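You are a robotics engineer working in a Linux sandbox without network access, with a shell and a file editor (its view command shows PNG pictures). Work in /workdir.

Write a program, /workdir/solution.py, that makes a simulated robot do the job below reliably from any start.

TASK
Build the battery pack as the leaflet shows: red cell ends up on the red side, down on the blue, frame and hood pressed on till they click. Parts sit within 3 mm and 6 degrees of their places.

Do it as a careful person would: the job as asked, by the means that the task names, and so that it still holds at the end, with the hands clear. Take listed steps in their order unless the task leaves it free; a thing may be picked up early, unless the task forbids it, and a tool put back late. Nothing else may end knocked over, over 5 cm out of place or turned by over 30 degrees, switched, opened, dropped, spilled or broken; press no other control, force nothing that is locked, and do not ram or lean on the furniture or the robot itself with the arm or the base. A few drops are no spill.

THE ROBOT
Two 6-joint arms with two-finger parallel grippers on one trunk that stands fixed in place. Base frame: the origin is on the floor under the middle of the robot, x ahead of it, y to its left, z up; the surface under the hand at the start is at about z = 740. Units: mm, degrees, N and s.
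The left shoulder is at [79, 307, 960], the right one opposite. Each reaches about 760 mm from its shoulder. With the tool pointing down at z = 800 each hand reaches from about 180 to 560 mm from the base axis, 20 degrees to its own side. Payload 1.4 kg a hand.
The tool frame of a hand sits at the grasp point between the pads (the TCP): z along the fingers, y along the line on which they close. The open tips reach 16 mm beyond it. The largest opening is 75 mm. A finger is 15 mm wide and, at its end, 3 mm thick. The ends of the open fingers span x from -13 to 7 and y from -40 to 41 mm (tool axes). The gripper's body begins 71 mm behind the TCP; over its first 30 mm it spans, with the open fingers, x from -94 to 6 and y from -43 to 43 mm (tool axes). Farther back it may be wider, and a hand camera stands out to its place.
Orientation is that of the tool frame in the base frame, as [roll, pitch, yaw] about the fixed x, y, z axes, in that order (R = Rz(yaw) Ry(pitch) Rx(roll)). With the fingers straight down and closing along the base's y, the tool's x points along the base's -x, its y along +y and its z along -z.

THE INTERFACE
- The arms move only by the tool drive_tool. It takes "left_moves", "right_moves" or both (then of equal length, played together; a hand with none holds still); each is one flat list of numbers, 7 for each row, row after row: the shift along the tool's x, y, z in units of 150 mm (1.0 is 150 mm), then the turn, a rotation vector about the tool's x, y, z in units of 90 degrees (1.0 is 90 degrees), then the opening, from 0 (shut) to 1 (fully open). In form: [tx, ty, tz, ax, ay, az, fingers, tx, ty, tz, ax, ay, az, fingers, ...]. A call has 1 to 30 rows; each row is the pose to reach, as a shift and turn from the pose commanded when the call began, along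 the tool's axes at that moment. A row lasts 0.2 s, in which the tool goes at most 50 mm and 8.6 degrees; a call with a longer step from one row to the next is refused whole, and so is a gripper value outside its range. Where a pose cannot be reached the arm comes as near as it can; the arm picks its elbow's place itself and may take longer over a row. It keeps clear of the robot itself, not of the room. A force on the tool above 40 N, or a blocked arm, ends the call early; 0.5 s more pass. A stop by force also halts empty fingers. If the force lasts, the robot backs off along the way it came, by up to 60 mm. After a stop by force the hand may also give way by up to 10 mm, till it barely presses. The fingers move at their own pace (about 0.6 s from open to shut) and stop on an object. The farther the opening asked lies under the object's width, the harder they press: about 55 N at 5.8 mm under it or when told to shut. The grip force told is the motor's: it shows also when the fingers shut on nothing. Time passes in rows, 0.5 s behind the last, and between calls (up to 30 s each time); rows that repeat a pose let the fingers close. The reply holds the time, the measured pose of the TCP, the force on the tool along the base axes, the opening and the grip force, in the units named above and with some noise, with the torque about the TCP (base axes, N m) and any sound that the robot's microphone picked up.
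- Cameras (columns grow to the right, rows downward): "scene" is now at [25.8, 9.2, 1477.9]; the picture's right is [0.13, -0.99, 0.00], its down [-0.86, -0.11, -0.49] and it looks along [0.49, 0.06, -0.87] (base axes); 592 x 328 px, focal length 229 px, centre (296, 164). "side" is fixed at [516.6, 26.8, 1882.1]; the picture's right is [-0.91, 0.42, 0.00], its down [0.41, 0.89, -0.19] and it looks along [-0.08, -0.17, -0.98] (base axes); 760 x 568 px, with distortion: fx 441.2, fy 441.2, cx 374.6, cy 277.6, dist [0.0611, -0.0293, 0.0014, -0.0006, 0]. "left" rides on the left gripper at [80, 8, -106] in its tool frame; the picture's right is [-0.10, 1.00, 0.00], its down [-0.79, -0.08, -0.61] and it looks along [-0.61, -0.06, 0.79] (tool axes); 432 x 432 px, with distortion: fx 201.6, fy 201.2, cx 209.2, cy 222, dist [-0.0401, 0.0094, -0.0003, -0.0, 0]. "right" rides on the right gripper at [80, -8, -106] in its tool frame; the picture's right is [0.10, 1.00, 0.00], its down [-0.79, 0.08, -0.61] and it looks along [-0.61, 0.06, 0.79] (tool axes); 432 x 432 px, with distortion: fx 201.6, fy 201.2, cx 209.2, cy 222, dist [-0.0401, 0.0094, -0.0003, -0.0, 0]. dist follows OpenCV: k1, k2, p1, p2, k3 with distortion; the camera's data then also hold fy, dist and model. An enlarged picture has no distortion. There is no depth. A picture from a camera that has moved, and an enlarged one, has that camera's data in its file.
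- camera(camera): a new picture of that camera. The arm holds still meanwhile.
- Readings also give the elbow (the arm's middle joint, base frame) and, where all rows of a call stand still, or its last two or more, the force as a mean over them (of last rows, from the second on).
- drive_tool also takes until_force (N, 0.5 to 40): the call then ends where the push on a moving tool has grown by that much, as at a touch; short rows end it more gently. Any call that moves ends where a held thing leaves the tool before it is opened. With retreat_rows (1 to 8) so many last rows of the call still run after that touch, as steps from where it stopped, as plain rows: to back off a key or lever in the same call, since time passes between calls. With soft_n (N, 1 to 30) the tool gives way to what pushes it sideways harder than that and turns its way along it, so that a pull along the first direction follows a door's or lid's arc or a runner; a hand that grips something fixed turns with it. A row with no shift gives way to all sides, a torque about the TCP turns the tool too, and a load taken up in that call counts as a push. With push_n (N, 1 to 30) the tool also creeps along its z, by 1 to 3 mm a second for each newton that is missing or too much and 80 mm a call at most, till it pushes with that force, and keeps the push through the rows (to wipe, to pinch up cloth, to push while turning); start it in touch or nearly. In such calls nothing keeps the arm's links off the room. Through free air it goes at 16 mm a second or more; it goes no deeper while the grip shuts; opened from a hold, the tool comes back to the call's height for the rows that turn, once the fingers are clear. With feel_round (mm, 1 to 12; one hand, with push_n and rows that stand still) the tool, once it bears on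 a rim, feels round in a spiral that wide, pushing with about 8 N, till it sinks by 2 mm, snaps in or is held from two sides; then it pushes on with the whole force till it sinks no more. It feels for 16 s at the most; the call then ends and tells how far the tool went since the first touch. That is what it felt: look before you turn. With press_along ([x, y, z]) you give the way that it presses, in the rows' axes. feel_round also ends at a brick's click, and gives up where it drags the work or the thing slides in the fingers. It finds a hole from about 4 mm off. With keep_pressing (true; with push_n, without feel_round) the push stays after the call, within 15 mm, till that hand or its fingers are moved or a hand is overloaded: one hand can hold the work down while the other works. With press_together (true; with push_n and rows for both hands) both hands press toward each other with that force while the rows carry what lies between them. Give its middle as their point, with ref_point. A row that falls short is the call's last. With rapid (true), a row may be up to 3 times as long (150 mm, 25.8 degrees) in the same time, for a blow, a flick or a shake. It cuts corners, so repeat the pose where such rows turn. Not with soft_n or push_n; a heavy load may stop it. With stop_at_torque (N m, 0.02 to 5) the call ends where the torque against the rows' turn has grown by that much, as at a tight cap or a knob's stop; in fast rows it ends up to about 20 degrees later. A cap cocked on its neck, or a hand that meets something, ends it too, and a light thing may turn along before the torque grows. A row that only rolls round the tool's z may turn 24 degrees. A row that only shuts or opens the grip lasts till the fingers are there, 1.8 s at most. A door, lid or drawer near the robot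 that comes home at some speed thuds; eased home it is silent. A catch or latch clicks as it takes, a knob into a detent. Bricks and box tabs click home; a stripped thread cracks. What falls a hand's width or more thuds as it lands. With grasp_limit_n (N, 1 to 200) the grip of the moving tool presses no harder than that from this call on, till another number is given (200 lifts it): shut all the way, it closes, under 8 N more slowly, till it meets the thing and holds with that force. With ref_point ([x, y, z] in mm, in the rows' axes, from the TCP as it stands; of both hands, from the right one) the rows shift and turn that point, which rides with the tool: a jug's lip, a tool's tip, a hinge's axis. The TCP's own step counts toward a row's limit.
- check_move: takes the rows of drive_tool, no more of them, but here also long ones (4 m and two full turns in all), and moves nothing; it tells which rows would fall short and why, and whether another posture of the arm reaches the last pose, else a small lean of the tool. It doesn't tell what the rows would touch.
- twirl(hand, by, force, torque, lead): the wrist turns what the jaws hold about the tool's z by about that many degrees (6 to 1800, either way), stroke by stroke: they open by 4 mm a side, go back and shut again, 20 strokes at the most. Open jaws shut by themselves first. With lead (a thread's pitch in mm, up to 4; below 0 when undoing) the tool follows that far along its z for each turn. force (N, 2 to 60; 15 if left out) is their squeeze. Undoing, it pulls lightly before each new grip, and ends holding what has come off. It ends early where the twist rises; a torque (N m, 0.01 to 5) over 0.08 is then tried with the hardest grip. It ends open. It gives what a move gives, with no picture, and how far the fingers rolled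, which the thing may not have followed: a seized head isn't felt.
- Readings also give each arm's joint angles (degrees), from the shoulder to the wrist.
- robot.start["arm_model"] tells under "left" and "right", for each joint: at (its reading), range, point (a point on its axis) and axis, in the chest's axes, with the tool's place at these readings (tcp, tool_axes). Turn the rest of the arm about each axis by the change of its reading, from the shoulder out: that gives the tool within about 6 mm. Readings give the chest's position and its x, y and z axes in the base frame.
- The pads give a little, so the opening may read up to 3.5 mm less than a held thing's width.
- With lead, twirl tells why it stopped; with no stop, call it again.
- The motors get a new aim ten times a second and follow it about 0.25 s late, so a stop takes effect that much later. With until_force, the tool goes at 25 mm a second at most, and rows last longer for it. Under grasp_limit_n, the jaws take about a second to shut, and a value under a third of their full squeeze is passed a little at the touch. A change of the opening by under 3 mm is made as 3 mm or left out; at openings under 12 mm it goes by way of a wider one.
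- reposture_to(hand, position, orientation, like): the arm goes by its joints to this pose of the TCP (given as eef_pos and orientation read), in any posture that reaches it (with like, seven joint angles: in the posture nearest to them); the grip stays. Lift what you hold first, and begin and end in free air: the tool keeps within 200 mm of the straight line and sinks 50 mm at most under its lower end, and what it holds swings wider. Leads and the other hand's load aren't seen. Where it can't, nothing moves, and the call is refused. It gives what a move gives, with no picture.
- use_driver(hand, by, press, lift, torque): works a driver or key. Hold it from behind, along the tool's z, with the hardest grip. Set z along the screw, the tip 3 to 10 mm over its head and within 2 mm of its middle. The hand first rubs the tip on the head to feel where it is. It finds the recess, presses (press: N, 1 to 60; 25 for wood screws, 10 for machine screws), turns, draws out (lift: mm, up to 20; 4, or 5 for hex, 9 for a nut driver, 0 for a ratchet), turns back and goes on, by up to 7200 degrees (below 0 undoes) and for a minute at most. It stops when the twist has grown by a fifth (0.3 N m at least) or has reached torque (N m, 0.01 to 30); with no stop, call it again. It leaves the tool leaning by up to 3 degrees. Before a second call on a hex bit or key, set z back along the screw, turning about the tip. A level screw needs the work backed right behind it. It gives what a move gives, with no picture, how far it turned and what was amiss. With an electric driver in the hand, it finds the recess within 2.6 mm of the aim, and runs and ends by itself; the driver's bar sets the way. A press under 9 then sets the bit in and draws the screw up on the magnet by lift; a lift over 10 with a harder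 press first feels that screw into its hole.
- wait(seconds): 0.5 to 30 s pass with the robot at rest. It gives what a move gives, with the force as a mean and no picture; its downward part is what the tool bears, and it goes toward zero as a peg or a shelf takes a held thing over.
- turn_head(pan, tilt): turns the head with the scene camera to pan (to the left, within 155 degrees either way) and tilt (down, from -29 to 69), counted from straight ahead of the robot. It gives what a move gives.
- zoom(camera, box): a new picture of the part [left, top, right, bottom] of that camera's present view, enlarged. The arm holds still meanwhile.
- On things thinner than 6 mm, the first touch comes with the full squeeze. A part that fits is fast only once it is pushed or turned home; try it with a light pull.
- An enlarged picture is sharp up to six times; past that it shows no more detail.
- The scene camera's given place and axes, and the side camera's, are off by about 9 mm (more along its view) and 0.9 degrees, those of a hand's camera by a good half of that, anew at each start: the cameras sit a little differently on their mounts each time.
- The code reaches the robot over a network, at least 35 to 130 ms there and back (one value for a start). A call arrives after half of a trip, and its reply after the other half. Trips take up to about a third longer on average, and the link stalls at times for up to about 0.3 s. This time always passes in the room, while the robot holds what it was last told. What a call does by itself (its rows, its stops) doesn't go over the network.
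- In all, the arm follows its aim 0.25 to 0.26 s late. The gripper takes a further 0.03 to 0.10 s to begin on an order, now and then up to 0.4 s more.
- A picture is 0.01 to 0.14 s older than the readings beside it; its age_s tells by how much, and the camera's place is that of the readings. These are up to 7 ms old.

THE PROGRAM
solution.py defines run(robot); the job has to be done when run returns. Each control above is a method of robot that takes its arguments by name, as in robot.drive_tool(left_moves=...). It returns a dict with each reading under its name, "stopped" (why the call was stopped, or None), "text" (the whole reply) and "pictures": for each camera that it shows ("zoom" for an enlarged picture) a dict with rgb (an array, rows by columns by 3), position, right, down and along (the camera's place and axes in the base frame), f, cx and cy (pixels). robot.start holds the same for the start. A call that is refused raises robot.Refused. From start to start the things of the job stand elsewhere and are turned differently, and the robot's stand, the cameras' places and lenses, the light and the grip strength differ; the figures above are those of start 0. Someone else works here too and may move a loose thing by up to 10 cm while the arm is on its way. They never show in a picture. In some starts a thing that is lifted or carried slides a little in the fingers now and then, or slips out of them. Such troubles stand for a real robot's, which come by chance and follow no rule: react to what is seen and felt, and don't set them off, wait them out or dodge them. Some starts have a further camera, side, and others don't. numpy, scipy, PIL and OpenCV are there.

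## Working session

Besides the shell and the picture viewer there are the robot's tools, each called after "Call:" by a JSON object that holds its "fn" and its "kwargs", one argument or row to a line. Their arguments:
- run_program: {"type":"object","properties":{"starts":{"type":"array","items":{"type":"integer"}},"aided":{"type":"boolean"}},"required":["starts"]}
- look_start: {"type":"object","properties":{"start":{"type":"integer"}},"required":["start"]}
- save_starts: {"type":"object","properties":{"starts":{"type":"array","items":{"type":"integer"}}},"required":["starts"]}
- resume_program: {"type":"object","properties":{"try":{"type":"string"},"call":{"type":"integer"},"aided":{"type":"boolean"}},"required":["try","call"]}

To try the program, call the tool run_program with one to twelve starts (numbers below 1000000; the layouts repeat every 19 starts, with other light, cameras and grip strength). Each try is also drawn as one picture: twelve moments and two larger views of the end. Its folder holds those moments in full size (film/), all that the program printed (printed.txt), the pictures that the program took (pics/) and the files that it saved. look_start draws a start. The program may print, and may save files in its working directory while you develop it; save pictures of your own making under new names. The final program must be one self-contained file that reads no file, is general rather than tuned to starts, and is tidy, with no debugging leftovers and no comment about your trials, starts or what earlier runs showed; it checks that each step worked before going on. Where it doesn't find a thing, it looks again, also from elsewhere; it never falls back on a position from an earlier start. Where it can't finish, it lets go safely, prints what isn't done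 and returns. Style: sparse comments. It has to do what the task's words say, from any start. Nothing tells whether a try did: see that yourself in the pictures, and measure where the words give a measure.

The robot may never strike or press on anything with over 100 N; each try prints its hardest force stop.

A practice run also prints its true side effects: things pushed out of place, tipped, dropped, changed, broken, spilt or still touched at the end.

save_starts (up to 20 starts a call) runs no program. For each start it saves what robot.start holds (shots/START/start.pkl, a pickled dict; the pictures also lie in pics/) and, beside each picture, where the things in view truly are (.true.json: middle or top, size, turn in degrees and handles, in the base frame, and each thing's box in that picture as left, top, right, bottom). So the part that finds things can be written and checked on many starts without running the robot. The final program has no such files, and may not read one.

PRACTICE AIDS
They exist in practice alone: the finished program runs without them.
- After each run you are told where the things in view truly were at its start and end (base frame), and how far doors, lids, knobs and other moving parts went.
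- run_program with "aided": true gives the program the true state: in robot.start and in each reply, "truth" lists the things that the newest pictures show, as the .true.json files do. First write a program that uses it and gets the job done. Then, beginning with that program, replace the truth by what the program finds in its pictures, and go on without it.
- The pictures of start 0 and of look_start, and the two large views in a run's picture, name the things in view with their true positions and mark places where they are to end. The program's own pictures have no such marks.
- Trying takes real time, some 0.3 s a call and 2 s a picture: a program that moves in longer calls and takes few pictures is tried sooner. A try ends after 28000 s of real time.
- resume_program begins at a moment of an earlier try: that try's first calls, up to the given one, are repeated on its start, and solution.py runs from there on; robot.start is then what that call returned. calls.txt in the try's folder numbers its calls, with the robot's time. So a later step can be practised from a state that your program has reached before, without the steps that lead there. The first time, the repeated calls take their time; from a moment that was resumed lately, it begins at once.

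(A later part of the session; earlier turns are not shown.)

```bash
cd /workdir && cat eyes.py
```

```text
from arm import *  #dev

PARK = np.array([85, -10, 80, 75, 0, 0.])
# What the filter estimates: each arm's bias, the places of the base and of a loose thing, and the seat of a part in the fingers.
BIAS, BASE, LOOSE, HOLD = np.arange(18).reshape(2, 9), np.arange(18, 21), np.arange(21, 24), np.arange(24, 30)


def bias_doubt():
    """Covariance of an arm's bias. Hand down in front of the shoulder, the readings are right to some millimetres."""
    spread = np.diag([.7, 1.2, 1.2, 3.5, 2, 3, 4, 4, 2.5])
    spread[6:] -= jacobian(np.array([0, 25, 75, 80, 0, 0.]))[:3] @ spread[:6]
    return spread @ spread.T


def tipping(pivot, axis, angle):
    """Covariance of a pose that may be tipped by about that angle about an axis through the pivot."""
    way = np.r_[np.cross(pivot, axis) * DEG, axis] * angle
    return np.outer(way, way)


class Workplace(Planner):
    """Keeps the planner's knowledge up to date from the cameras."""

    def __init__(self, robot):
        super().__init__()
        self.robot, self.arms = robot, [Arm(robot, 'left'), Arm(robot, 'right')]
        self.todo, self.pairs, self.sighted = list(SEATS), {}, False
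        self.doubt = block_diag(bias_doubt(), bias_doubt(), np.diag(np.r_[20, 20, 2, np.zeros(9)] ** 2))

    def other(self, arm):
        return self.arms[arm is self.arms[0]]

    def travel(self, arm, goal, opening=None):
        self.park(self.other(arm))
        self.move(arm, goal, opening)

    def beside(self, arm, plan, *args):
        """Plan for one arm with the other one's hand in the way."""
        other = self.other(arm)
        self.hands = [] if other.parked else [Thing('hand', other.tcp, gripper_shape(other.width, True))]
        self.hands += [Thing(other.held.kind, other.tcp @ inv(other.hold))] if other.held else []
        result, self.hands = plan(arm, *args), []
        return result

    def move(self, arm, goal, opening=None):
        for _ in range(2):
            if arm.unsure:
                arm.jump(arm.q)
            path = self.beside(arm, self.path, goal)
            if path is None:
                raise Trouble('there is no clear way for the %s arm' % arm.name)
            arm.sweep(path, opening)
            if not arm.unsure:
                return

    def park(self, arm):
        if not arm.parked:
            q = PARK * (arm.side, 1, 1, 1, 1, 1)
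            if self.base:
                self.move(arm, fk(arm.foot, q))
            else:
                arm.jump(q)
            arm.parked = True

    def head_view(self, pan, tilt):
        self.robot.turn_head(pan=pan, tilt=tilt)
        full = self.robot.camera(camera='scene')['pictures']['scene']
        view = View(full)
        uv = view.pixel(apply(inv(view.cam), grid((160, 870), (-660, 730), (TABLE, TABLE + 75))))
        lo, hi, size = np.maximum(uv.min(0), 0), np.minimum(uv.max(0), view.size), view.size * view.f / 800
        count = np.ceil((hi - lo - 6) / (size - 6)).astype(int)
        corners = grid(*(np.linspace(lo[i], hi[i] - size[i], count[i]) for i in (0, 1)), 0)[:, :2]
        tiles = [self.robot.zoom(camera='scene', box=np.r_[c, c + size].tolist())['pictures']['zoom'] for c in corners]
        pickle.dump((full, tiles), open('survey%d.pkl' % len(glob.glob('survey*')), 'wb'))  #dev
        return View(stitch(full, tiles))

    def survey(self):
        """Find the base and all parts that are not yet in the pack."""
        for arm, slots in zip(self.arms, BIAS):
            self.park(arm)
            self.doubt[slots, slots] += (arm.bias - arm.trusted) ** 2
            arm.bias = arm.trusted
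        kinds, best = [kind for kind, _ in self.todo], []
        for pan, tilt in ((0, 55), (20, 62), (-20, 48)):
            survey = Survey(self.head_view(pan, tilt))
            if not self.base:
                self.base = survey.find_base()
                if not self.base:
                    continue
                self.walls = survey.walls
                self.bench = cv2.convexHull(survey.xy[survey.bench].astype(np.float32))
            back = self.base.rough @ inv(self.base.T)
            pack = [Thing(t.kind, back @ t.T, t.shape) for t in [self.base] + self.placed]
            best = max(best, survey.find_parts(kinds, pack), key=len)
            if sum(t.kind != 'holder' for t in best) == len(kinds):
                break
        self.loose = best
        if self.base:
            self.align()
        log('survey', [(t.kind, np.round(t.centre[:2]).astype(int).tolist(), int(lean(t.T))) for t in self.loose])  #dev

    def align(self):
        """Correct what the head camera saw by what the hand cameras have seen since."""
        self.pairs['base'] = (self.base.rough[:2, 3], self.base.T[:2, 3])
        head, hand = np.moveaxis(list(self.pairs.values()), 1, 0)

        def kernel(a, b):
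            return 25 ** 2 + (a - head[0]) @ (b - head[0]).T * .02 ** 2
        weights = np.linalg.solve(kernel(head, head) + 9 * np.eye(len(head)), hand - head)
        for thing in self.loose + self.walls:
            if thing.rough is not None:
                thing.T = shift(*(kernel(thing.rough[None, :2, 3], head) @ weights)[0], 0) @ thing.rough

    def occluders(self, arm, view, thing):
        eye, far = inv(view.cam), norm(thing.centre - view.cam[:3, 3]) + 80
        out = [(t.shape, eye @ t.T) for t in [self.base] + self.placed + self.loose
               if t is not thing and norm(t.centre - view.cam[:3, 3]) < far]
        return out + [(gripper_shape(each.width, each is not arm), eye @ each.tcp) for each in self.arms
                      if each is arm or not each.parked]

    @staticmethod
    def frame_points(things, margin):
        corners = np.vstack([apply(t.T, t.shape.corners() * ((.65, .7, 1) if t.kind == 'base' else 1)) for t in things])
        return (corners[:, None] + margin * np.r_[np.eye(3), -np.eye(3)]).reshape(-1, 3)

    def find(self, arm, view, thing, doubt, choices):
        """Fit a thing that lies within doubt mm of a pose in one of these lists; gives its pose in the camera's frame."""
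        others, eye = self.occluders(arm, view, thing), inv(view.cam)
        middle = apply(eye, thing.centre)
        way, pixels, best = middle / norm(middle), view.f / norm(middle), (None, -1, None)
        spread = np.r_[[max(doubt, 3)] * 3, [2.5 if doubt > 5 or thing is arm.held else 1.5] * 3]
        for poses in choices:
            poses = [eye @ T for T in poses]
            if doubt > 5:
                rolls = (0, -3, 3) if doubt > 15 else (0,)
                poses = [shift(*way * d) @ twist(np.r_[0, 0, 0, way * roll]) @ T for T in poses for roll in rolls
                         for d in np.linspace(-doubt, doubt, 5 if doubt > 15 else 3) * .7]
            T = slide(view, thing.shape, poses, doubt * pixels, others)
            fit = refine(view, thing.shape, T, spread, others, (9, 6, 4, 3) if doubt > 5 else (6, 4, 3))
            best = max(best, fit, key=lambda c: c[1])
            if best[1] > .66:
                return best
        for step in np.r_[np.eye(3), -np.eye(3)] * 7 if doubt > 5 else ():
            best = max(best, refine(view, thing.shape, best[0] @ shift(*step), spread, others, (6, 4, 3)), key=lambda c: c[1])
        return best

    @staticmethod
    def swung(arm, thing):
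        """Lists of poses to try for a thing: as it is known, then turned ever farther about the fingers or on the bench."""
        pivot = apply(arm.tcp, (0, 0, 11)) if thing is arm.held else thing.centre

        def turned(axis, angles):
            return [shift(*pivot) @ twist(np.r_[0, 0, 0, axis * a]) @ shift(*-pivot) @ thing.T for a in angles]
        choices = [[thing.T]]
        if thing.kind != 'base' and (thing.kind not in CELLS or thing is not arm.held and lean(thing.T) > 30):
            choices += [turned(thing.T[:3, 2] if thing is arm.held else np.eye(3)[2], (a, -a)) for a in (6, 12, 18, 24)]
        if thing is arm.held:
            choices += [turned(arm.tcp[:3, 1], (a, -a)) for a in (7, 14, 22, 30)]
        return choices

    def find_handle(self, arm, hood):
        """From afar the hood's two ends look alike: turn it about if the handle shows at the other one."""
        view = arm.look(self.frame_points([hood], 25))
        seen = self.find(arm, view, hood, 18, self.swung(arm, hood))[0]
        turn = shift(0, 0, 41.5) @ twist(np.r_[0, 0, 0, 180 * hood.T[2, :3]]) @ shift(0, 0, -41.5)
        others = self.occluders(arm, view, hood)
        shown = [refine(view, HANDLE, T, (2, 2, 2, .3, .3, .3), others + [(hood.shape, T)], (5, 3))[1] or .4 for T in (seen, seen @ turn)]
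        log('  handle', snap('handle', view, [(hood.shape, seen)]), shown)  #dev
        if shown[1] > shown[0] + .05:
            hood.T = hood.T @ turn
            hood.rough = None if hood.rough is None else hood.rough @ turn

    def carry_on(self):
        for arm in self.arms:
            if arm.held:
                arm.held.T = arm.tcp @ inv(arm.hold)

    def observe(self, arm, things, doubt):
        """Take a picture of these things, which lie within doubt mm of their known places; tells which were seen."""
        self.carry_on()
        view = arm.look(self.frame_points(things, max(doubt, 4)))
        self.carry_on()
        return [self.locate(arm, view, thing, doubt if thing is things[0] else min(doubt, 6)) for thing in things]

    def locate(self, arm, view, thing, doubt):
        seen, quality, information = self.find(arm, view, thing, doubt, self.swung(arm, thing)[:None if doubt > 5 else 1])
        n = snap(thing.kind, view, [(thing.shape, seen, self.occluders(arm, view, thing))])  #dev
        log('  see', n, arm.name[0], thing.kind, 'q', quality, 'moved', untwist(inv(thing.T) @ view.cam @ seen))  #dev
        rough = thing.rough
        if quality < (.6 if thing.kind in CELLS else .42 if thing.kind == 'hood' else .5):
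            return False
        place = view.cam @ seen
        propped = apply(place, thing.middle)[2] - thing.centre[2] > 9 or lean(place @ inv(thing.T)) > 8
        if propped and quality > .66 and thing in self.loose and not any(each.held is thing for each in self.arms):
            log('  PROPPED')  #dev
            thing.T, thing.rough = place, None
            return True
        if not self.learn(arm, thing, seen, information):
            return False
        view.cam = arm.tcp @ arm.mount
        self.carry_on()
        log('      offset', arm.bias, 'at', thing.T[:3, 3], 'left', untwist(inv(thing.T) @ view.cam @ seen), level=2)  #dev
        if thing is self.base and quality > .62:
            arm.trusted, self.sighted = arm.bias, True
        if thing is not self.base and rough is not None:
            if norm(thing.T[:2, 3] - rough[:2, 3] - self.base.T[:2, 3] + self.base.rough[:2, 3]) < 25:
                self.pairs[len(self.pairs)] = (rough[:2, 3], thing.T[:2, 3])
            thing.rough = None
        self.align()
        return True

    def forget(self, slots, spread):
        self.doubt[slots], self.doubt[:, slots] = 0, 0
        self.doubt[slots, slots] = np.square(spread)

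    @staticmethod
    def edge_on(thing, eye):
        """Seen nearly edge on, a flat part may seem tipped about its near edge; gives the covariance of that."""
        x, _, z = thing.shape.boxes[0][1]
        return tipping((x * np.sign(eye[0]), 0, z), (0, 1, 0), 7 * ramp((eye[2] - z) / norm(eye[:2]), .5, .25))

    @staticmethod
    def wobble(thing):
        """Covariance of how a loose thing rests; a cell may lean in the holder."""
        pivot, angle = ((0, 0, 62), 2.5) if thing.kind in CELLS and lean(thing.T) < 30 else (thing.middle, .5)
        up = np.r_[thing.T[2, :3], 0, 0, 0]
        return sum(tipping(pivot, axis, angle) for axis in thing.T[:2, :3]) + np.outer(up, up) * .5 ** 2

    def learn(self, arm, thing, seen, information):
        """Kalman step from the pose of a thing in the arm's camera."""
        holder = next((each for each in self.arms if each.held is thing), None)
        self.forget(LOOSE, (50, 50, 30))
        for each, joints in zip(self.arms, BIAS[:, :6]):
            moved, each.seen_at = np.abs(each.q - each.seen_at), each.q
            self.doubt[joints, joints] += .03 ** 2
            if moved.max() > .03:
                self.doubt[joints, joints] += (.05 + np.minimum(moved, .5) * (.3, .1, .1, .15, .2, .2)) ** 2
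                self.doubt[joints, joints] += min(.005 * norm(moved), .35) ** 2
                self.doubt[HOLD, HOLD] += np.square([.3, .15, .3, .5, .8, .5]) * bool(each.held)

        def tcp(each, x):
            more = x[BIAS[self.arms.index(each)]]
            return fk(each.foot + more[6:], each.q + each.offset + more[:6])

        def slid(T, x):
            return pose(rz(x[2]), T[:3, 3] + (x[0], x[1], 0)) @ pose(T[:3, :3])

        def hold(x):
            return holder.hold @ shift(0, 0, 11) @ twist(x[HOLD]) @ shift(0, 0, -11)

        def miss(x):
            place = tcp(holder, x) @ inv(hold(x)) if holder else slid(thing.T, x[BASE if thing is self.base else LOOSE])
            return untwist(inv(place) @ tcp(arm, x) @ arm.mount @ seen)
        unit = np.eye(len(self.doubt))
        error = miss(unit[0] * 0)
        J = np.array([miss(step) - error for step in unit * .01]).T * 100
        ray = np.r_[inv(seen)[:3, 3] - thing.middle, 0, 0, 0]
        noise = np.linalg.inv(information) + np.diag([.15, .15, .15, .2, .2, .2]) ** 2 + np.outer(ray, ray) * .005 ** 2
        if holder is arm and thing.kind in FLAT:
            noise += self.edge_on(thing, inv(seen)[:3, 3])
        elif holder is arm and thing.kind == 'hood':
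            noise += np.diag([1, .3, 3, .5, .5, 2.5]) ** 2  # its walls' inner edges show through
        elif not holder and thing is not self.base:
            noise += self.wobble(thing)
        S = np.linalg.inv(J @ self.doubt @ J.T + noise)
        if holder and error @ S @ error > 25:
            log('  SLIP', error @ S @ error)  #dev
            self.forget(HOLD, (8, 1, 8, 1.5, 15, 1.5) if thing.kind == 'hood' else (8, 2, 8, 8, 15, 8))
            S = np.linalg.inv(J @ self.doubt @ J.T + noise)
        if error @ S @ error > 60:
            log('  GATE', error @ S @ error)  #dev
            return False
        gain = self.doubt @ J.T @ S
        x, keep = -gain @ error, unit - gain @ J
        self.doubt = keep @ self.doubt @ keep.T + gain @ noise @ gain.T
        if thing is not self.base and not holder:
            thing.T = slid(thing.T, x[LOOSE])
        if holder:
            holder.hold = hold(x)
        for each, slots in zip(self.arms, BIAS):
            each.bias = each.bias + x[slots]
        before, self.base.T = self.base.T, slid(self.base.T, x[BASE])
        for part in self.placed:
            part.T = self.base.T @ inv(before) @ part.T
        return True

    def calibrate(self, arm):
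        """Find the camera's mount from the fingers, then the joint offsets from views of the base."""
        for x, y, z in ((290, 310, 190), (270, 200, 200), (300, 380, 210)):
            if not arm.calibrated:
                self.travel(arm, pose(tool(0, -12), (x, y * arm.side, TABLE + z)), 55)
                arm.find_mount()
        seen = 0
        for how in ((0, 15, 0), (-25, 30, 25), (25, 30, -25), (0, 35, 0), (10, 5, 0)):
            T = self.overlook(arm, self.base.centre, *how)
            if seen < 3 and T is not None:
                self.travel(arm, T)
                seen += self.observe(arm, [self.base], 20 if seen else 45)[0]
        if not arm.calibrated:
            raise Trouble('the %s camera does not see its fingers' % arm.name)
```

```bash
cd /workdir && cat plan.py
```

```text
from survey import *  #dev

PAD = np.array([(7, 0, 3.3), (5.7, 0, 16.4), (-5.4, 0, 16.4), (-17.2, 0, 3.3)])
# Heights of a part's underside over the bench: clear of the pack, meeting its guides, let go.
HEIGHTS = dict(plus=(92, 43.7, 31), minus=(92, 43.7, 31), frame=(98, 84, 79), red=(104, 91, 84), blue=(104, 91, 84),
               board=(122, 112, 96), hood=(122, 84, 40))
LIFT = 45.
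TOW_PAD = (-2, 0, 10)


def pinch(x, y, lowest, azimuth, tilt, level=6):
    """Tool pose whose pads reach down to lowest and, level mm above that, are centred on x, y."""
    corners = PAD @ tool(0, tilt).T
    z = corners[:, 2] - corners[:, 2].min() - level
    cuts = [corners[i - 1, 0] + (corners[i, 0] - corners[i - 1, 0]) * z[i - 1] / (z[i - 1] - z[i])
            for i in range(4) if z[i - 1] * z[i] <= 0]
    return pose(rz(azimuth), (x, y, lowest)) @ pose(tool(0, tilt), (-np.mean(cuts), 0, -corners[:, 2].min()))


class Hand:
    """Spheres that fill the gripper, its camera and the wrist."""

    def __init__(self, camera=pose(ry(-37.7) @ rz(90), (80, 0, -106))):
        rows = [(*p, 5.5, 0, 1) for p in apply(camera, grid((-6, 6), (-6, 6), (-18, 6)))]
        rows += [(*apply(camera, (0, 0, -6)), 12, 0, 1), (45, camera[1, 3], -106, 12, 0, 1)]
        for z in (14.6, 10, 5, -2, -10, -20, -32, -45, -58):
            back, thick = finger_section(z)
            r = thick / 2
            for x in np.linspace(back + r, 6 - r, 2 + int((6 - back) / (thick + 6))):
                rows += [(x, k * r, z, r + max(0, -z) * .06, k, 8 if z > -5 else 2) for k in (-1, 1)]
        rows += [(x, y, z, 21, 0, 1) for x, y, z in grid((-78, -44, -10), (-28, 0, 28), (-76, -96))]
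        rows += [(-44, 0, -130, 40, 0, 1), (-44, 0, -166, 45, 0, 1)]
        rows = np.array(rows, float)
        self.centres, self.radii, self.sides, self.gains = rows[:, :3], rows[:, 3], rows[:, 4], rows[:, 5]

    def spheres(self, Ts, widths):
        local = self.centres + np.multiply.outer(np.multiply.outer(widths, self.sides) / 2, (0, 1, 0))
        return local @ Ts[:, :3, :3].transpose(0, 2, 1) + Ts[:, None, :3, 3]


def hood_walls():
    s = Shape()
    for k in (-1, 1):
        s.box(-32.5, 32.5, 51.5 * k, 54 * k, 0, 83, '')
    s.box(-32.5, 32.5, -54, 54, 80.5, 83, '')
    return s


def robot_stand():
    s = Shape()
    s.box(-200, 195, -450, 450, 850, 905, '')
    s.rod(0, 0, 124, 0, 1600)
    for y in (-300, 300):
        s.rod(60, y, 70, 880, 1005)
    return Thing('wall', pose(), s)


def tows():
    """Grips of a nearly level hand on a lying hood, one finger over the other: on its upper wall or on its handle."""
    rows = []
    for roll, a, _ in grid((-90, 90), range(-90, 91, 10), 0):
        spots = [((-30, y, 63.7), a, 80, 2.5, 26, 3) for y in (-25, 0, 25) if abs(a) < 75]
        spots += [((55.5, 14 * np.sign(a), 32.5), a + 180, 72, 10.6, 30, 6 + (80 - abs(a)) / 10)]
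        for spot, azimuth, tilt, width, gap, cost in spots:
            R = tool(azimuth, tilt, roll)
            rows.append((inv(HOOD_LYING) @ pose(R, spot - R @ TOW_PAD), width, gap, cost, False))
    return rows


def tow_entry(T, gap):
    """The shift that takes the fingers of a tow grip clear of the hood, as seen from above."""
    hand = Hand()
    fingers = hand.spheres(T[None], [gap])[0]
    for out in range(0, 60, 2):
        entry = -20 * T[:3, 2] + (0, 0, out if T[2, 3] > 42 else -out)
        if (SHAPES['hood'].distance((fingers + entry) * (0, 1, 1)) - hand.radii)[hand.sides != 0].min() > 7:
            break
    return entry


def drooped(T):
    """A tow grip once the hood hangs in it, its walls flat on the pads."""
    axis = np.cross(T[:3, 1], (np.sign(T[0, 1]), 0, 0))
    pad = apply(T, TOW_PAD)
    return shift(*pad) @ twist(np.r_[0, 0, 0, axis / DEG]) @ shift(*-pad) @ T


class Grips:
    """The ways to hold one kind of part. Those not marked final only serve to move it about the bench."""

    def __init__(self, kind):
        rows, tilts = [], range(-28, 60, 4)
        if kind in CELLS:
            rows = [(pinch(0, 0, 54, 0, t), 21, 38, abs(t - 40) / 12, True) for t in range(-40, 72, 4)]
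            lying = inv(CELL_LYING)
            rows += [(lying @ pinch(x, 0, 3.5, a, t, 7), 21, 38, 4, False) for x in (0, 22) for a in (0, 180) for t in tilts[::2]]
            rows += [(lying @ pinch(0, 0, 4, 90, 20, 6.5), 70, 75, 9, False)]
        elif kind in ('red', 'blue'):
            width = 12 if kind == 'red' else 9
            rows = [(pinch(0, STUD, 11, a, t), width, 28, 0, True) for a in range(0, 360, 10) for t in tilts]
            rows += [(pinch(0, y, 2, a, t, 3.5), 20, 38, 4 + 8 * (abs(y) > 45), False) for y in (-47, -43, -5, 43, 47) for a in (90, 270)
                     for t in [*range(-28, 44, 4), *range(44, 61, 2)]]
        elif kind == 'board':
            rows = [(pinch(0, 0, 6, a, t), 13.6, 25, 0, a == 0) for a in (0, 180) for t in range(-28, 60, 2)]
            rows += [(pinch(0, 0, 6, a, t), 21.8, 36, 0, False) for a in (90, 270) for t in tilts]
        elif kind == 'frame':
            rows = [(pinch(x, 44, 13.5, a, t, 3.5), 4, 14, 0, True) for x in (-13, 13) for a in range(0, 360, 15) for t in tilts]
            rows += [(pinch(0, y, 2, 90, t), 57, 74, abs(y) / 20, False) for y in (-38, 0) for t in tilts]
        elif kind == 'hood':
            rows = [(pinch(0, 0, z, 0, t, 5), 44, 60, z - 85.5, t > 0) for t in range(-62, 104, 3) for z in (85.5, 89)]
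            rows += [(pinch(0, 0, 86, 90, t, 5), 10.6, 28, 6, False) for t in range(-60, 104, 8)]
        towing = tows() if kind == 'hood' else []
        self.T, self.width, self.gap, self.cost, self.final = (np.array(column) for column in zip(*rows, *towing))
        self.tow = np.arange(len(self.T)) >= len(rows)
        self.entry = np.array([(0, 0, 7 * (kind == 'hood'))] * len(rows) + [tow_entry(row[0], row[2]) for row in towing], float)
        hand = Hand()
        P = hand.spheres(self.T, self.gap)
        room = np.where(hand.gains < 8, SHAPES[kind].distance(P), 99)
        room = np.where(np.outer(self.tow, hand.sides != 0), hood_walls().distance(P) - 2, room - 8 * self.tow[:, None])
        self.cost = np.where((room - hand.radii).min(1) > 0, self.cost, np.inf)


GRIPS = {kind: Grips(kind) for kind in NAMES}


class Hop:
    """One carry: the arm takes a part at source by grip number index and sets it down at target."""

    def __init__(self, arm, kind, index, source, target, final, cost):
        self.arm, self.source, self.target, self.final, self.cost = arm, source, target, final, cost
        grips = GRIPS[kind]
        self.grip, self.width, self.gap = grips.T[index], grips.width[index], grips.gap[index]
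        self.entry, self.tow = grips.entry[index], grips.tow[index]


class Planner:
    """Knows what stands where, and finds grips and ways that keep clear of it."""

    def __init__(self):
        self.arms, self.walls, self.hands, self.loose, self.placed = [], [], [], [], []
        self.base, self.bench, self.stand, self.daring = None, None, robot_stand(), 0

    def obstacles(self, skip=None):
        return ([(t, 0) for t in [self.base] + self.placed if t is not skip] + [(t, 6) for t in self.walls + self.hands] +
                [(t, 3 if t.rough is None else 6) for t in self.loose if t is not skip])

    def room(self, P, radii, gains, skip=None):
        """Least gap between each set of spheres and the bench with all that is on it."""
        least = ((P[..., 2] - TABLE - radii) * gains).min(-1)
        close, gaps = P[..., 0] < 300, np.full(P.shape[:-1], 200.)
        gaps[close] = self.stand.shape.distance(P[close])
        least = np.minimum(least, (gaps - radii - 6).min(-1))
        for thing, margin in self.obstacles(skip):
            near = norm(P - thing.centre) < norm(np.ptp(thing.shape.bounds(), axis=0)) / 2 + radii + 52
            gaps = np.full(near.shape, 200.)
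            gaps[near] = thing.shape.distance(apply(inv(thing.T), P[near]))
            least = np.minimum(least, ((gaps - radii - margin) * (1 if margin else gains)).min(-1))
        return least

    def clearance(self, arm, Ts, widths, skip=None, gains=True):
        P = np.concatenate([arm.hand.spheres(Ts, widths), links(arm.foot, ik(arm.foot, Ts)[0])], 1)
        gains = np.r_[arm.hand.gains, np.ones(len(LINK_RADII))] if gains else 1
        return self.room(P, np.r_[arm.hand.radii, LINK_RADII], gains, skip)

    @staticmethod
    def crowding(room):
        return np.where(room > 0, 20 / (np.clip(room, 0, 20) + 2), np.inf)

    def strain(self, arm, Ts, lift):
        """What it costs the arm to stand at each pose and to rise from it; infinite where it can't."""
        cost = 0
        for up in (0, lift):
            q, room = arm.reach(shift(0, 0, up) @ Ts)
            cost = np.maximum(cost, np.where(room > 6 - self.daring, 40 / np.maximum(room - 3, 1), np.inf) +
                              (q[..., 4] / 45) ** 2 + (q[..., 5] / 110) ** 4)
        for T in arm.shunned:
            cost = cost + 6 * (norm(Ts[..., :3, 3] - T[:3, 3]) < 70) * ((Ts[..., :3, :3] * T[:3, :3]).sum((-1, -2)) > 2.9)
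        return cost

    def costs(self, arm, kind, poses, lift, skip=None, subset=True, check=True, gap=None):
        """Cost of each grip at each pose."""
        grips = GRIPS[kind]
        index = np.flatnonzero(subset & np.isfinite(grips.cost))
        Ts, tow = poses[:, None] @ grips.T[index], grips.tow[index]
        inward = (Ts[..., :2, 2] * (Ts[..., :2, 3] - arm.foot[:2])).sum(-1) < 250
        slant = np.where(tow, 1 + poses[:, None, 2, 0] + inward, np.abs(Ts[..., 2, 1]))
        level, cost = slant < .2, np.full(slant.shape, np.inf)
        stops = [Ts]
        if kind == 'hood':
            stops.append(Ts.copy())
            stops[1][..., :3, 3] += grips.entry[index] @ poses[:, :3, :3].transpose(0, 2, 1)
        cost[level] = np.max([self.strain(arm, stop[level], lift) for stop in stops], 0) + 10 * slant[level]
        ok = np.isfinite(cost)
        if check and ok.any():
            widths = np.broadcast_to((grips.gap if gap is None else grips.width + gap)[index], ok.shape)[ok]
            room = np.min([self.clearance(arm, shift(0, 0, up) @ stop[ok], widths, skip) for up in (0, lift) for stop in stops], 0)
            cost[ok] += self.crowding(room)
        out = np.full((len(poses), len(grips.T)), np.inf)
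        out[:, index] = cost
        return out

    def takes(self, thing, T):
        """For each arm and grip: the cost of taking the thing at T, and the equivalent pose that gives it."""
        poses = T @ symmetries(thing.kind)
        cost = np.array([self.costs(arm, thing.kind, poses, LIFT, thing) for arm in self.arms]) + GRIPS[thing.kind].cost
        return cost.min(1), poses[cost.argmin(1)]

    def seatings(self, thing, seat):
        """For each arm and grip: the cost of seating the thing, and its pose when it is let go."""
        hover, _, release = HEIGHTS[thing.kind]
        poses, extra = self.base.T @ shift(0, 0, release - seat[2, 3]) @ seat @ symmetries(thing.kind), 0
        if thing.kind == 'board':
            poses, extra = np.array([poses[0] @ pose(ry(-a)) for a in (0, 4, 8)]), np.array([[0], [3], [8]])
        cost = np.array([self.costs(arm, thing.kind, poses, hover - release, thing, GRIPS[thing.kind].final, gap=8)
                         for arm in self.arms]) + extra
        return cost.min(1), poses[cost.argmin(1)]

    def on_bench(self, points):
        return all(cv2.pointPolygonTest(self.bench, (float(x), float(y)), False) > 0 for x, y, _ in points)

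    def free_spots(self, thing, radius):
        spots = grid(range(250, 600, 25), range(-500, 501, 25), TABLE + 11)
        around = spots[:, None] + circle(0, 0, radius + 40, [0], 8)
        on_bench = np.array([self.on_bench(ring) for ring in around])
        room = np.min([other.shape.distance(apply(inv(other.T), spots)) for other, _ in self.obstacles(thing)], 0)
        spots, room = spots[on_bench & (room > radius + 22)], room[on_bench & (room > radius + 22)]
        chosen = []
        for spot in spots[np.argsort(-room)]:
            if all(norm(spot - other) > 45 for other in chosen):
                chosen.append(spot)
        return np.array(chosen).reshape(-1, 3)[:, :2]

    def rests(self, thing):
        """Poses in which the thing could be set down on free parts of the bench."""
        kind, radius = thing.kind, norm(np.ptp(thing.shape.bounds(), axis=0)[:2]) / 2
        if kind in CELLS:
            upright = spread_out(self.free_spots(thing, 20), [0], UPRIGHT)
            lying = spread_out(self.free_spots(thing, 38)[:30], range(0, 360, 30), CELL_LYING)
            return np.r_[upright, lying] if lean(thing.T) > 30 else upright
        spots = self.free_spots(thing, radius + 15 * (kind == 'hood'))
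        upright = spread_out(spots, range(0, 360 // len(symmetries(kind)), 15), UPRIGHT)
        return np.r_[upright, spread_out(spots, range(0, 360, 15), HOOD_LYING)] if kind == 'hood' else upright

    def at_rests(self, thing, rests, known, check=False):
        """For each rest: the least total cost over the known arms and grips, with that arm, grip and pose."""
        turns = symmetries(thing.kind)
        poses = (rests[:, None] @ turns).reshape(-1, 4, 4)
        if len(poses) > 800:
            halves = (self.at_rests(thing, half, known, check) for half in np.array_split(rests, 2))
            return [np.concatenate(column) for column in zip(*halves)]
        total = []
        for arm, cost in zip(self.arms, known):
            subset = np.zeros(len(cost), bool)
            usable = np.flatnonzero(np.isfinite(cost))
            subset[usable[np.argsort(cost[usable])[:120]][::1 + min(len(usable), 120) // 41]] = True
            total.append(self.costs(arm, thing.kind, poses, LIFT, thing, subset, check).astype(np.float32)
                         .reshape(len(rests), len(turns), -1) + cost.astype(np.float32))
        total = np.stack(total, 1)
        arm, turn, index = np.unravel_index(total.reshape(len(rests), -1).argmin(1), total.shape[1:])
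        return total.min((1, 2, 3)), arm, index, rests @ turns[turn]

    def plan(self, thing, seat, depth=2):
        """The first carry of the cheapest way to bring the thing to its seat, or None."""
        return self.plan_from(thing, thing.T, self.seatings(thing, seat), None, depth)

    def plan_from(self, thing, T, seatings, rests, depth):
        (take, sources), (put, targets), best = self.takes(thing, T), seatings, None
        if np.isinf(take).all() or np.isinf(put).all():
            return None
        a, i = np.unravel_index((take + put).argmin(), take.shape)
        if np.isfinite(take[a, i] + put[a, i]):
            best = Hop(self.arms[a], thing.kind, i, sources[a, i], targets[a, i], True, take[a, i] + put[a, i])
        if depth == 0 or best and best.cost < take.min() + put.min() + 14:
            return best
        rests = self.rests(thing) if rests is None else rests
        if not len(rests):
            return best
        first = self.at_rests(thing, rests, take)[0] + norm(rests[:, :2, 3] - T[:2, 3]) / 300
        total = first + self.at_rests(thing, rests, put)[0]
        for chosen in np.split(np.argsort(total)[:150], (10, 40)):
            chosen = chosen[np.isfinite(total[chosen])]
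            if len(chosen):
                down, arms, indices, poses = self.at_rests(thing, rests[chosen], take, True)
                cost = down + self.at_rests(thing, rests[chosen], put, True)[0] + 10
                k = cost.argmin()
                if cost[k] < (best.cost if best else np.inf):
                    return Hop(self.arms[arms[k]], thing.kind, indices[k], sources[arms[k], indices[k]], poses[k], False, cost[k])
        if best or depth == 1:
            return best
        reachable = np.flatnonzero(np.isfinite(first))
        for k in reachable[np.argsort(first[reachable])][::max(1, len(reachable) // 40)][:12]:
            down, (a,), (i,), (target,) = self.at_rests(thing, rests[[k]], take, True)
            onward = np.isfinite(down[0]) and self.plan_from(thing, target, seatings, rests, 1)
            if onward:
                return Hop(self.arms[a], thing.kind, i, sources[a, i], target, False, down[0] + onward.cost + 10)
        return None

    def way_down(self, arm):
        """A pose on the bench at which the arm can put down what it holds; failing that, where it took it."""
        thing = arm.held
        poses = (self.rests(thing)[:, None] @ symmetries(thing.kind)).reshape(-1, 4, 4)
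        for arm.hold in () if arm.hop.tow else (arm.hold, arm.hop.grip):
            Ts = poses @ arm.hold
            cost = self.strain(arm, Ts, LIFT) + 5 * np.abs(Ts[:, 2, 1]) + norm(poses[:, :2, 3] - (430, 130 * arm.side)) / 60
            cost += 30 * (poses[:, 2, 2] < .5) * (thing.kind in CELLS)
            for k in np.argsort(cost)[:min(300, np.isfinite(cost).sum())]:
                if self.clearance(arm, Ts[[k]], np.array([arm.width + 14]), thing)[0] > 3:
                    return poses[k]
        return arm.hop.source

    def fingertips(self, thing, spot, azimuths, width):
        """The arm and pose that best set both fingertips down about a spot, with the cost of it."""
        tilts = np.tile(np.arange(0, 72, 2), len(azimuths))
        Ts = np.array([pinch(*spot, a, t, .1) for a, t in zip(np.repeat(azimuths, 36), tilts)])
        best = (np.inf, None, None)
        for arm in self.arms:
            cost = self.strain(arm, Ts, 25) + tilts / 8
            ok = np.isfinite(cost)
            if ok.any():
                room = self.clearance(arm, shift(0, 0, 2) @ Ts[ok], np.full(ok.sum(), width), thing)
                cost[ok] += self.crowding(room)
            best = min(best, (cost.min() + norm(arm.tcp[:3, 3] - spot) / 100, arm, Ts[cost.argmin()]), key=lambda c: c[0])
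        return best

    def overlook(self, arm, point, swing=0, tilt=15, roll=0):
        """A pose from which the arm's camera looks down at a point from the robot's side, or None."""
        choices = grid((40, 30, 22, 52, 70, 90, 110), range(230, 480, 20), (0, -20, 20))
        Ts = np.array([pose(R, point - rz(azimuth) @ ry(rise) @ (distance, 0, 0) - R @ arm.mount[:3, 3])
                       for rise, distance, more in choices for azimuth in [arm.azimuth(point) + swing + more]
                       for R in [tool(azimuth, tilt - max(rise - 45, 0), roll)]])
        cost = self.strain(arm, Ts, 0) + np.abs(choices - (40, 230, 0)) @ (.4, .02, .2)
        return self.roomy(arm, Ts, cost, 35)

    def roomy(self, arm, Ts, cost, room):
        """The cheapest of these poses that leaves so much room around the open hand, or None."""
        ok = np.isfinite(cost)
        if ok.any():
            cost[ok] += np.where(self.clearance(arm, Ts[ok], np.full(ok.sum(), 75.), gains=False) > room, 0, np.inf)
        return Ts[cost.argmin()] if np.isfinite(cost.min()) else None

    def vantage(self, arm, point):
        """A pose from which this arm's camera watches a point of the pack from its own side."""
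        choices = grid(range(25, 90, 10), range(270, 480, 30), range(0, 50, 8))
        Ts = np.array([pose(R, point - rz(-arm.side * azimuth) @ ry(62 - tilt * .7) @ (distance, 0, 0) - R @ arm.mount[:3, 3])
                       for azimuth, distance, tilt in choices for R in [tool(-arm.side * azimuth, tilt)]])
        cost = self.strain(arm, Ts, 0) + choices[:, 1] / 25 + np.abs(choices[:, 0] - 70) / 12 + np.abs(choices[:, 2] - 34) / 6
        return self.roomy(arm, Ts, cost, 45)

    def path(self, arm, goal):
        """Postures that lead the arm and its load through free air to the goal."""
        start, width = arm.tcp, max(arm.width, arm.opening)
        load = np.zeros((0, 3))
        if arm.held:
            lo, hi = arm.held.shape.bounds()
            load = grid(*(np.linspace(a, b, 2 + int((b - a) / 22)) for a, b in zip(lo, hi)))
            load = apply(inv(arm.hold), load[arm.held.shape.distance(load) < 5])

        def raised(T, up, back):
            inward = arm.foot[:2] - T[:2, 3]
            return shift(*inward * back / norm(inward), up) @ T

        def sweep(*corners):
            qs = np.array([ik(arm.foot, T)[0] for T in corners])
            legs = [np.linspace(a, b, 2 + int(np.abs(b - a).max() / 1.5)) for a, b in zip(qs, qs[1:])]
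            return np.vstack([leg[1:] for leg in legs])
        steps = ((0, 0), (25, 0), (55, 5), (55, 45), (100, 40), (150, 90), (200, 160))
        ways = [(raised(start, *a), raised(goal, *b)) for _, a, b in
                sorted((sum(a) + sum(b), a, b) for a in steps for b in steps)]
        home = fk(arm.foot, np.array([0, -5, 85, 55, 0, 0.]))
        ways += [(a, home, b) for a, b in ways[::4]]
        best = (-np.inf, None)
        for way in ways:
            if min(arm.reach(T)[1] for T in way) < min(3, arm.reach(start)[1]):
                continue
            qs = sweep(start, *way, goal)
            Ts = np.array([start] + [fk(arm.foot, q) for q in qs])
            room = self.clearance(arm, Ts, np.full(len(Ts), width), arm.held, False)
            if len(load):
                room = np.minimum(room, self.room(load @ Ts[:, :3, :3].transpose(0, 2, 1) + Ts[:, None, :3, 3], 0, 1, arm.held))
            need = np.minimum(room[0] + .3 * norm(Ts[:, :3, 3] - start[:3, 3]), room[-1] + .3 * norm(Ts[:, :3, 3] - goal[:3, 3]))
            spare = (room - np.minimum(need - 1, 20)).min()
            if spare >= 0:
                return qs
            best = max(best, (spare, qs), key=lambda c: c[0])
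        return best[1]
```

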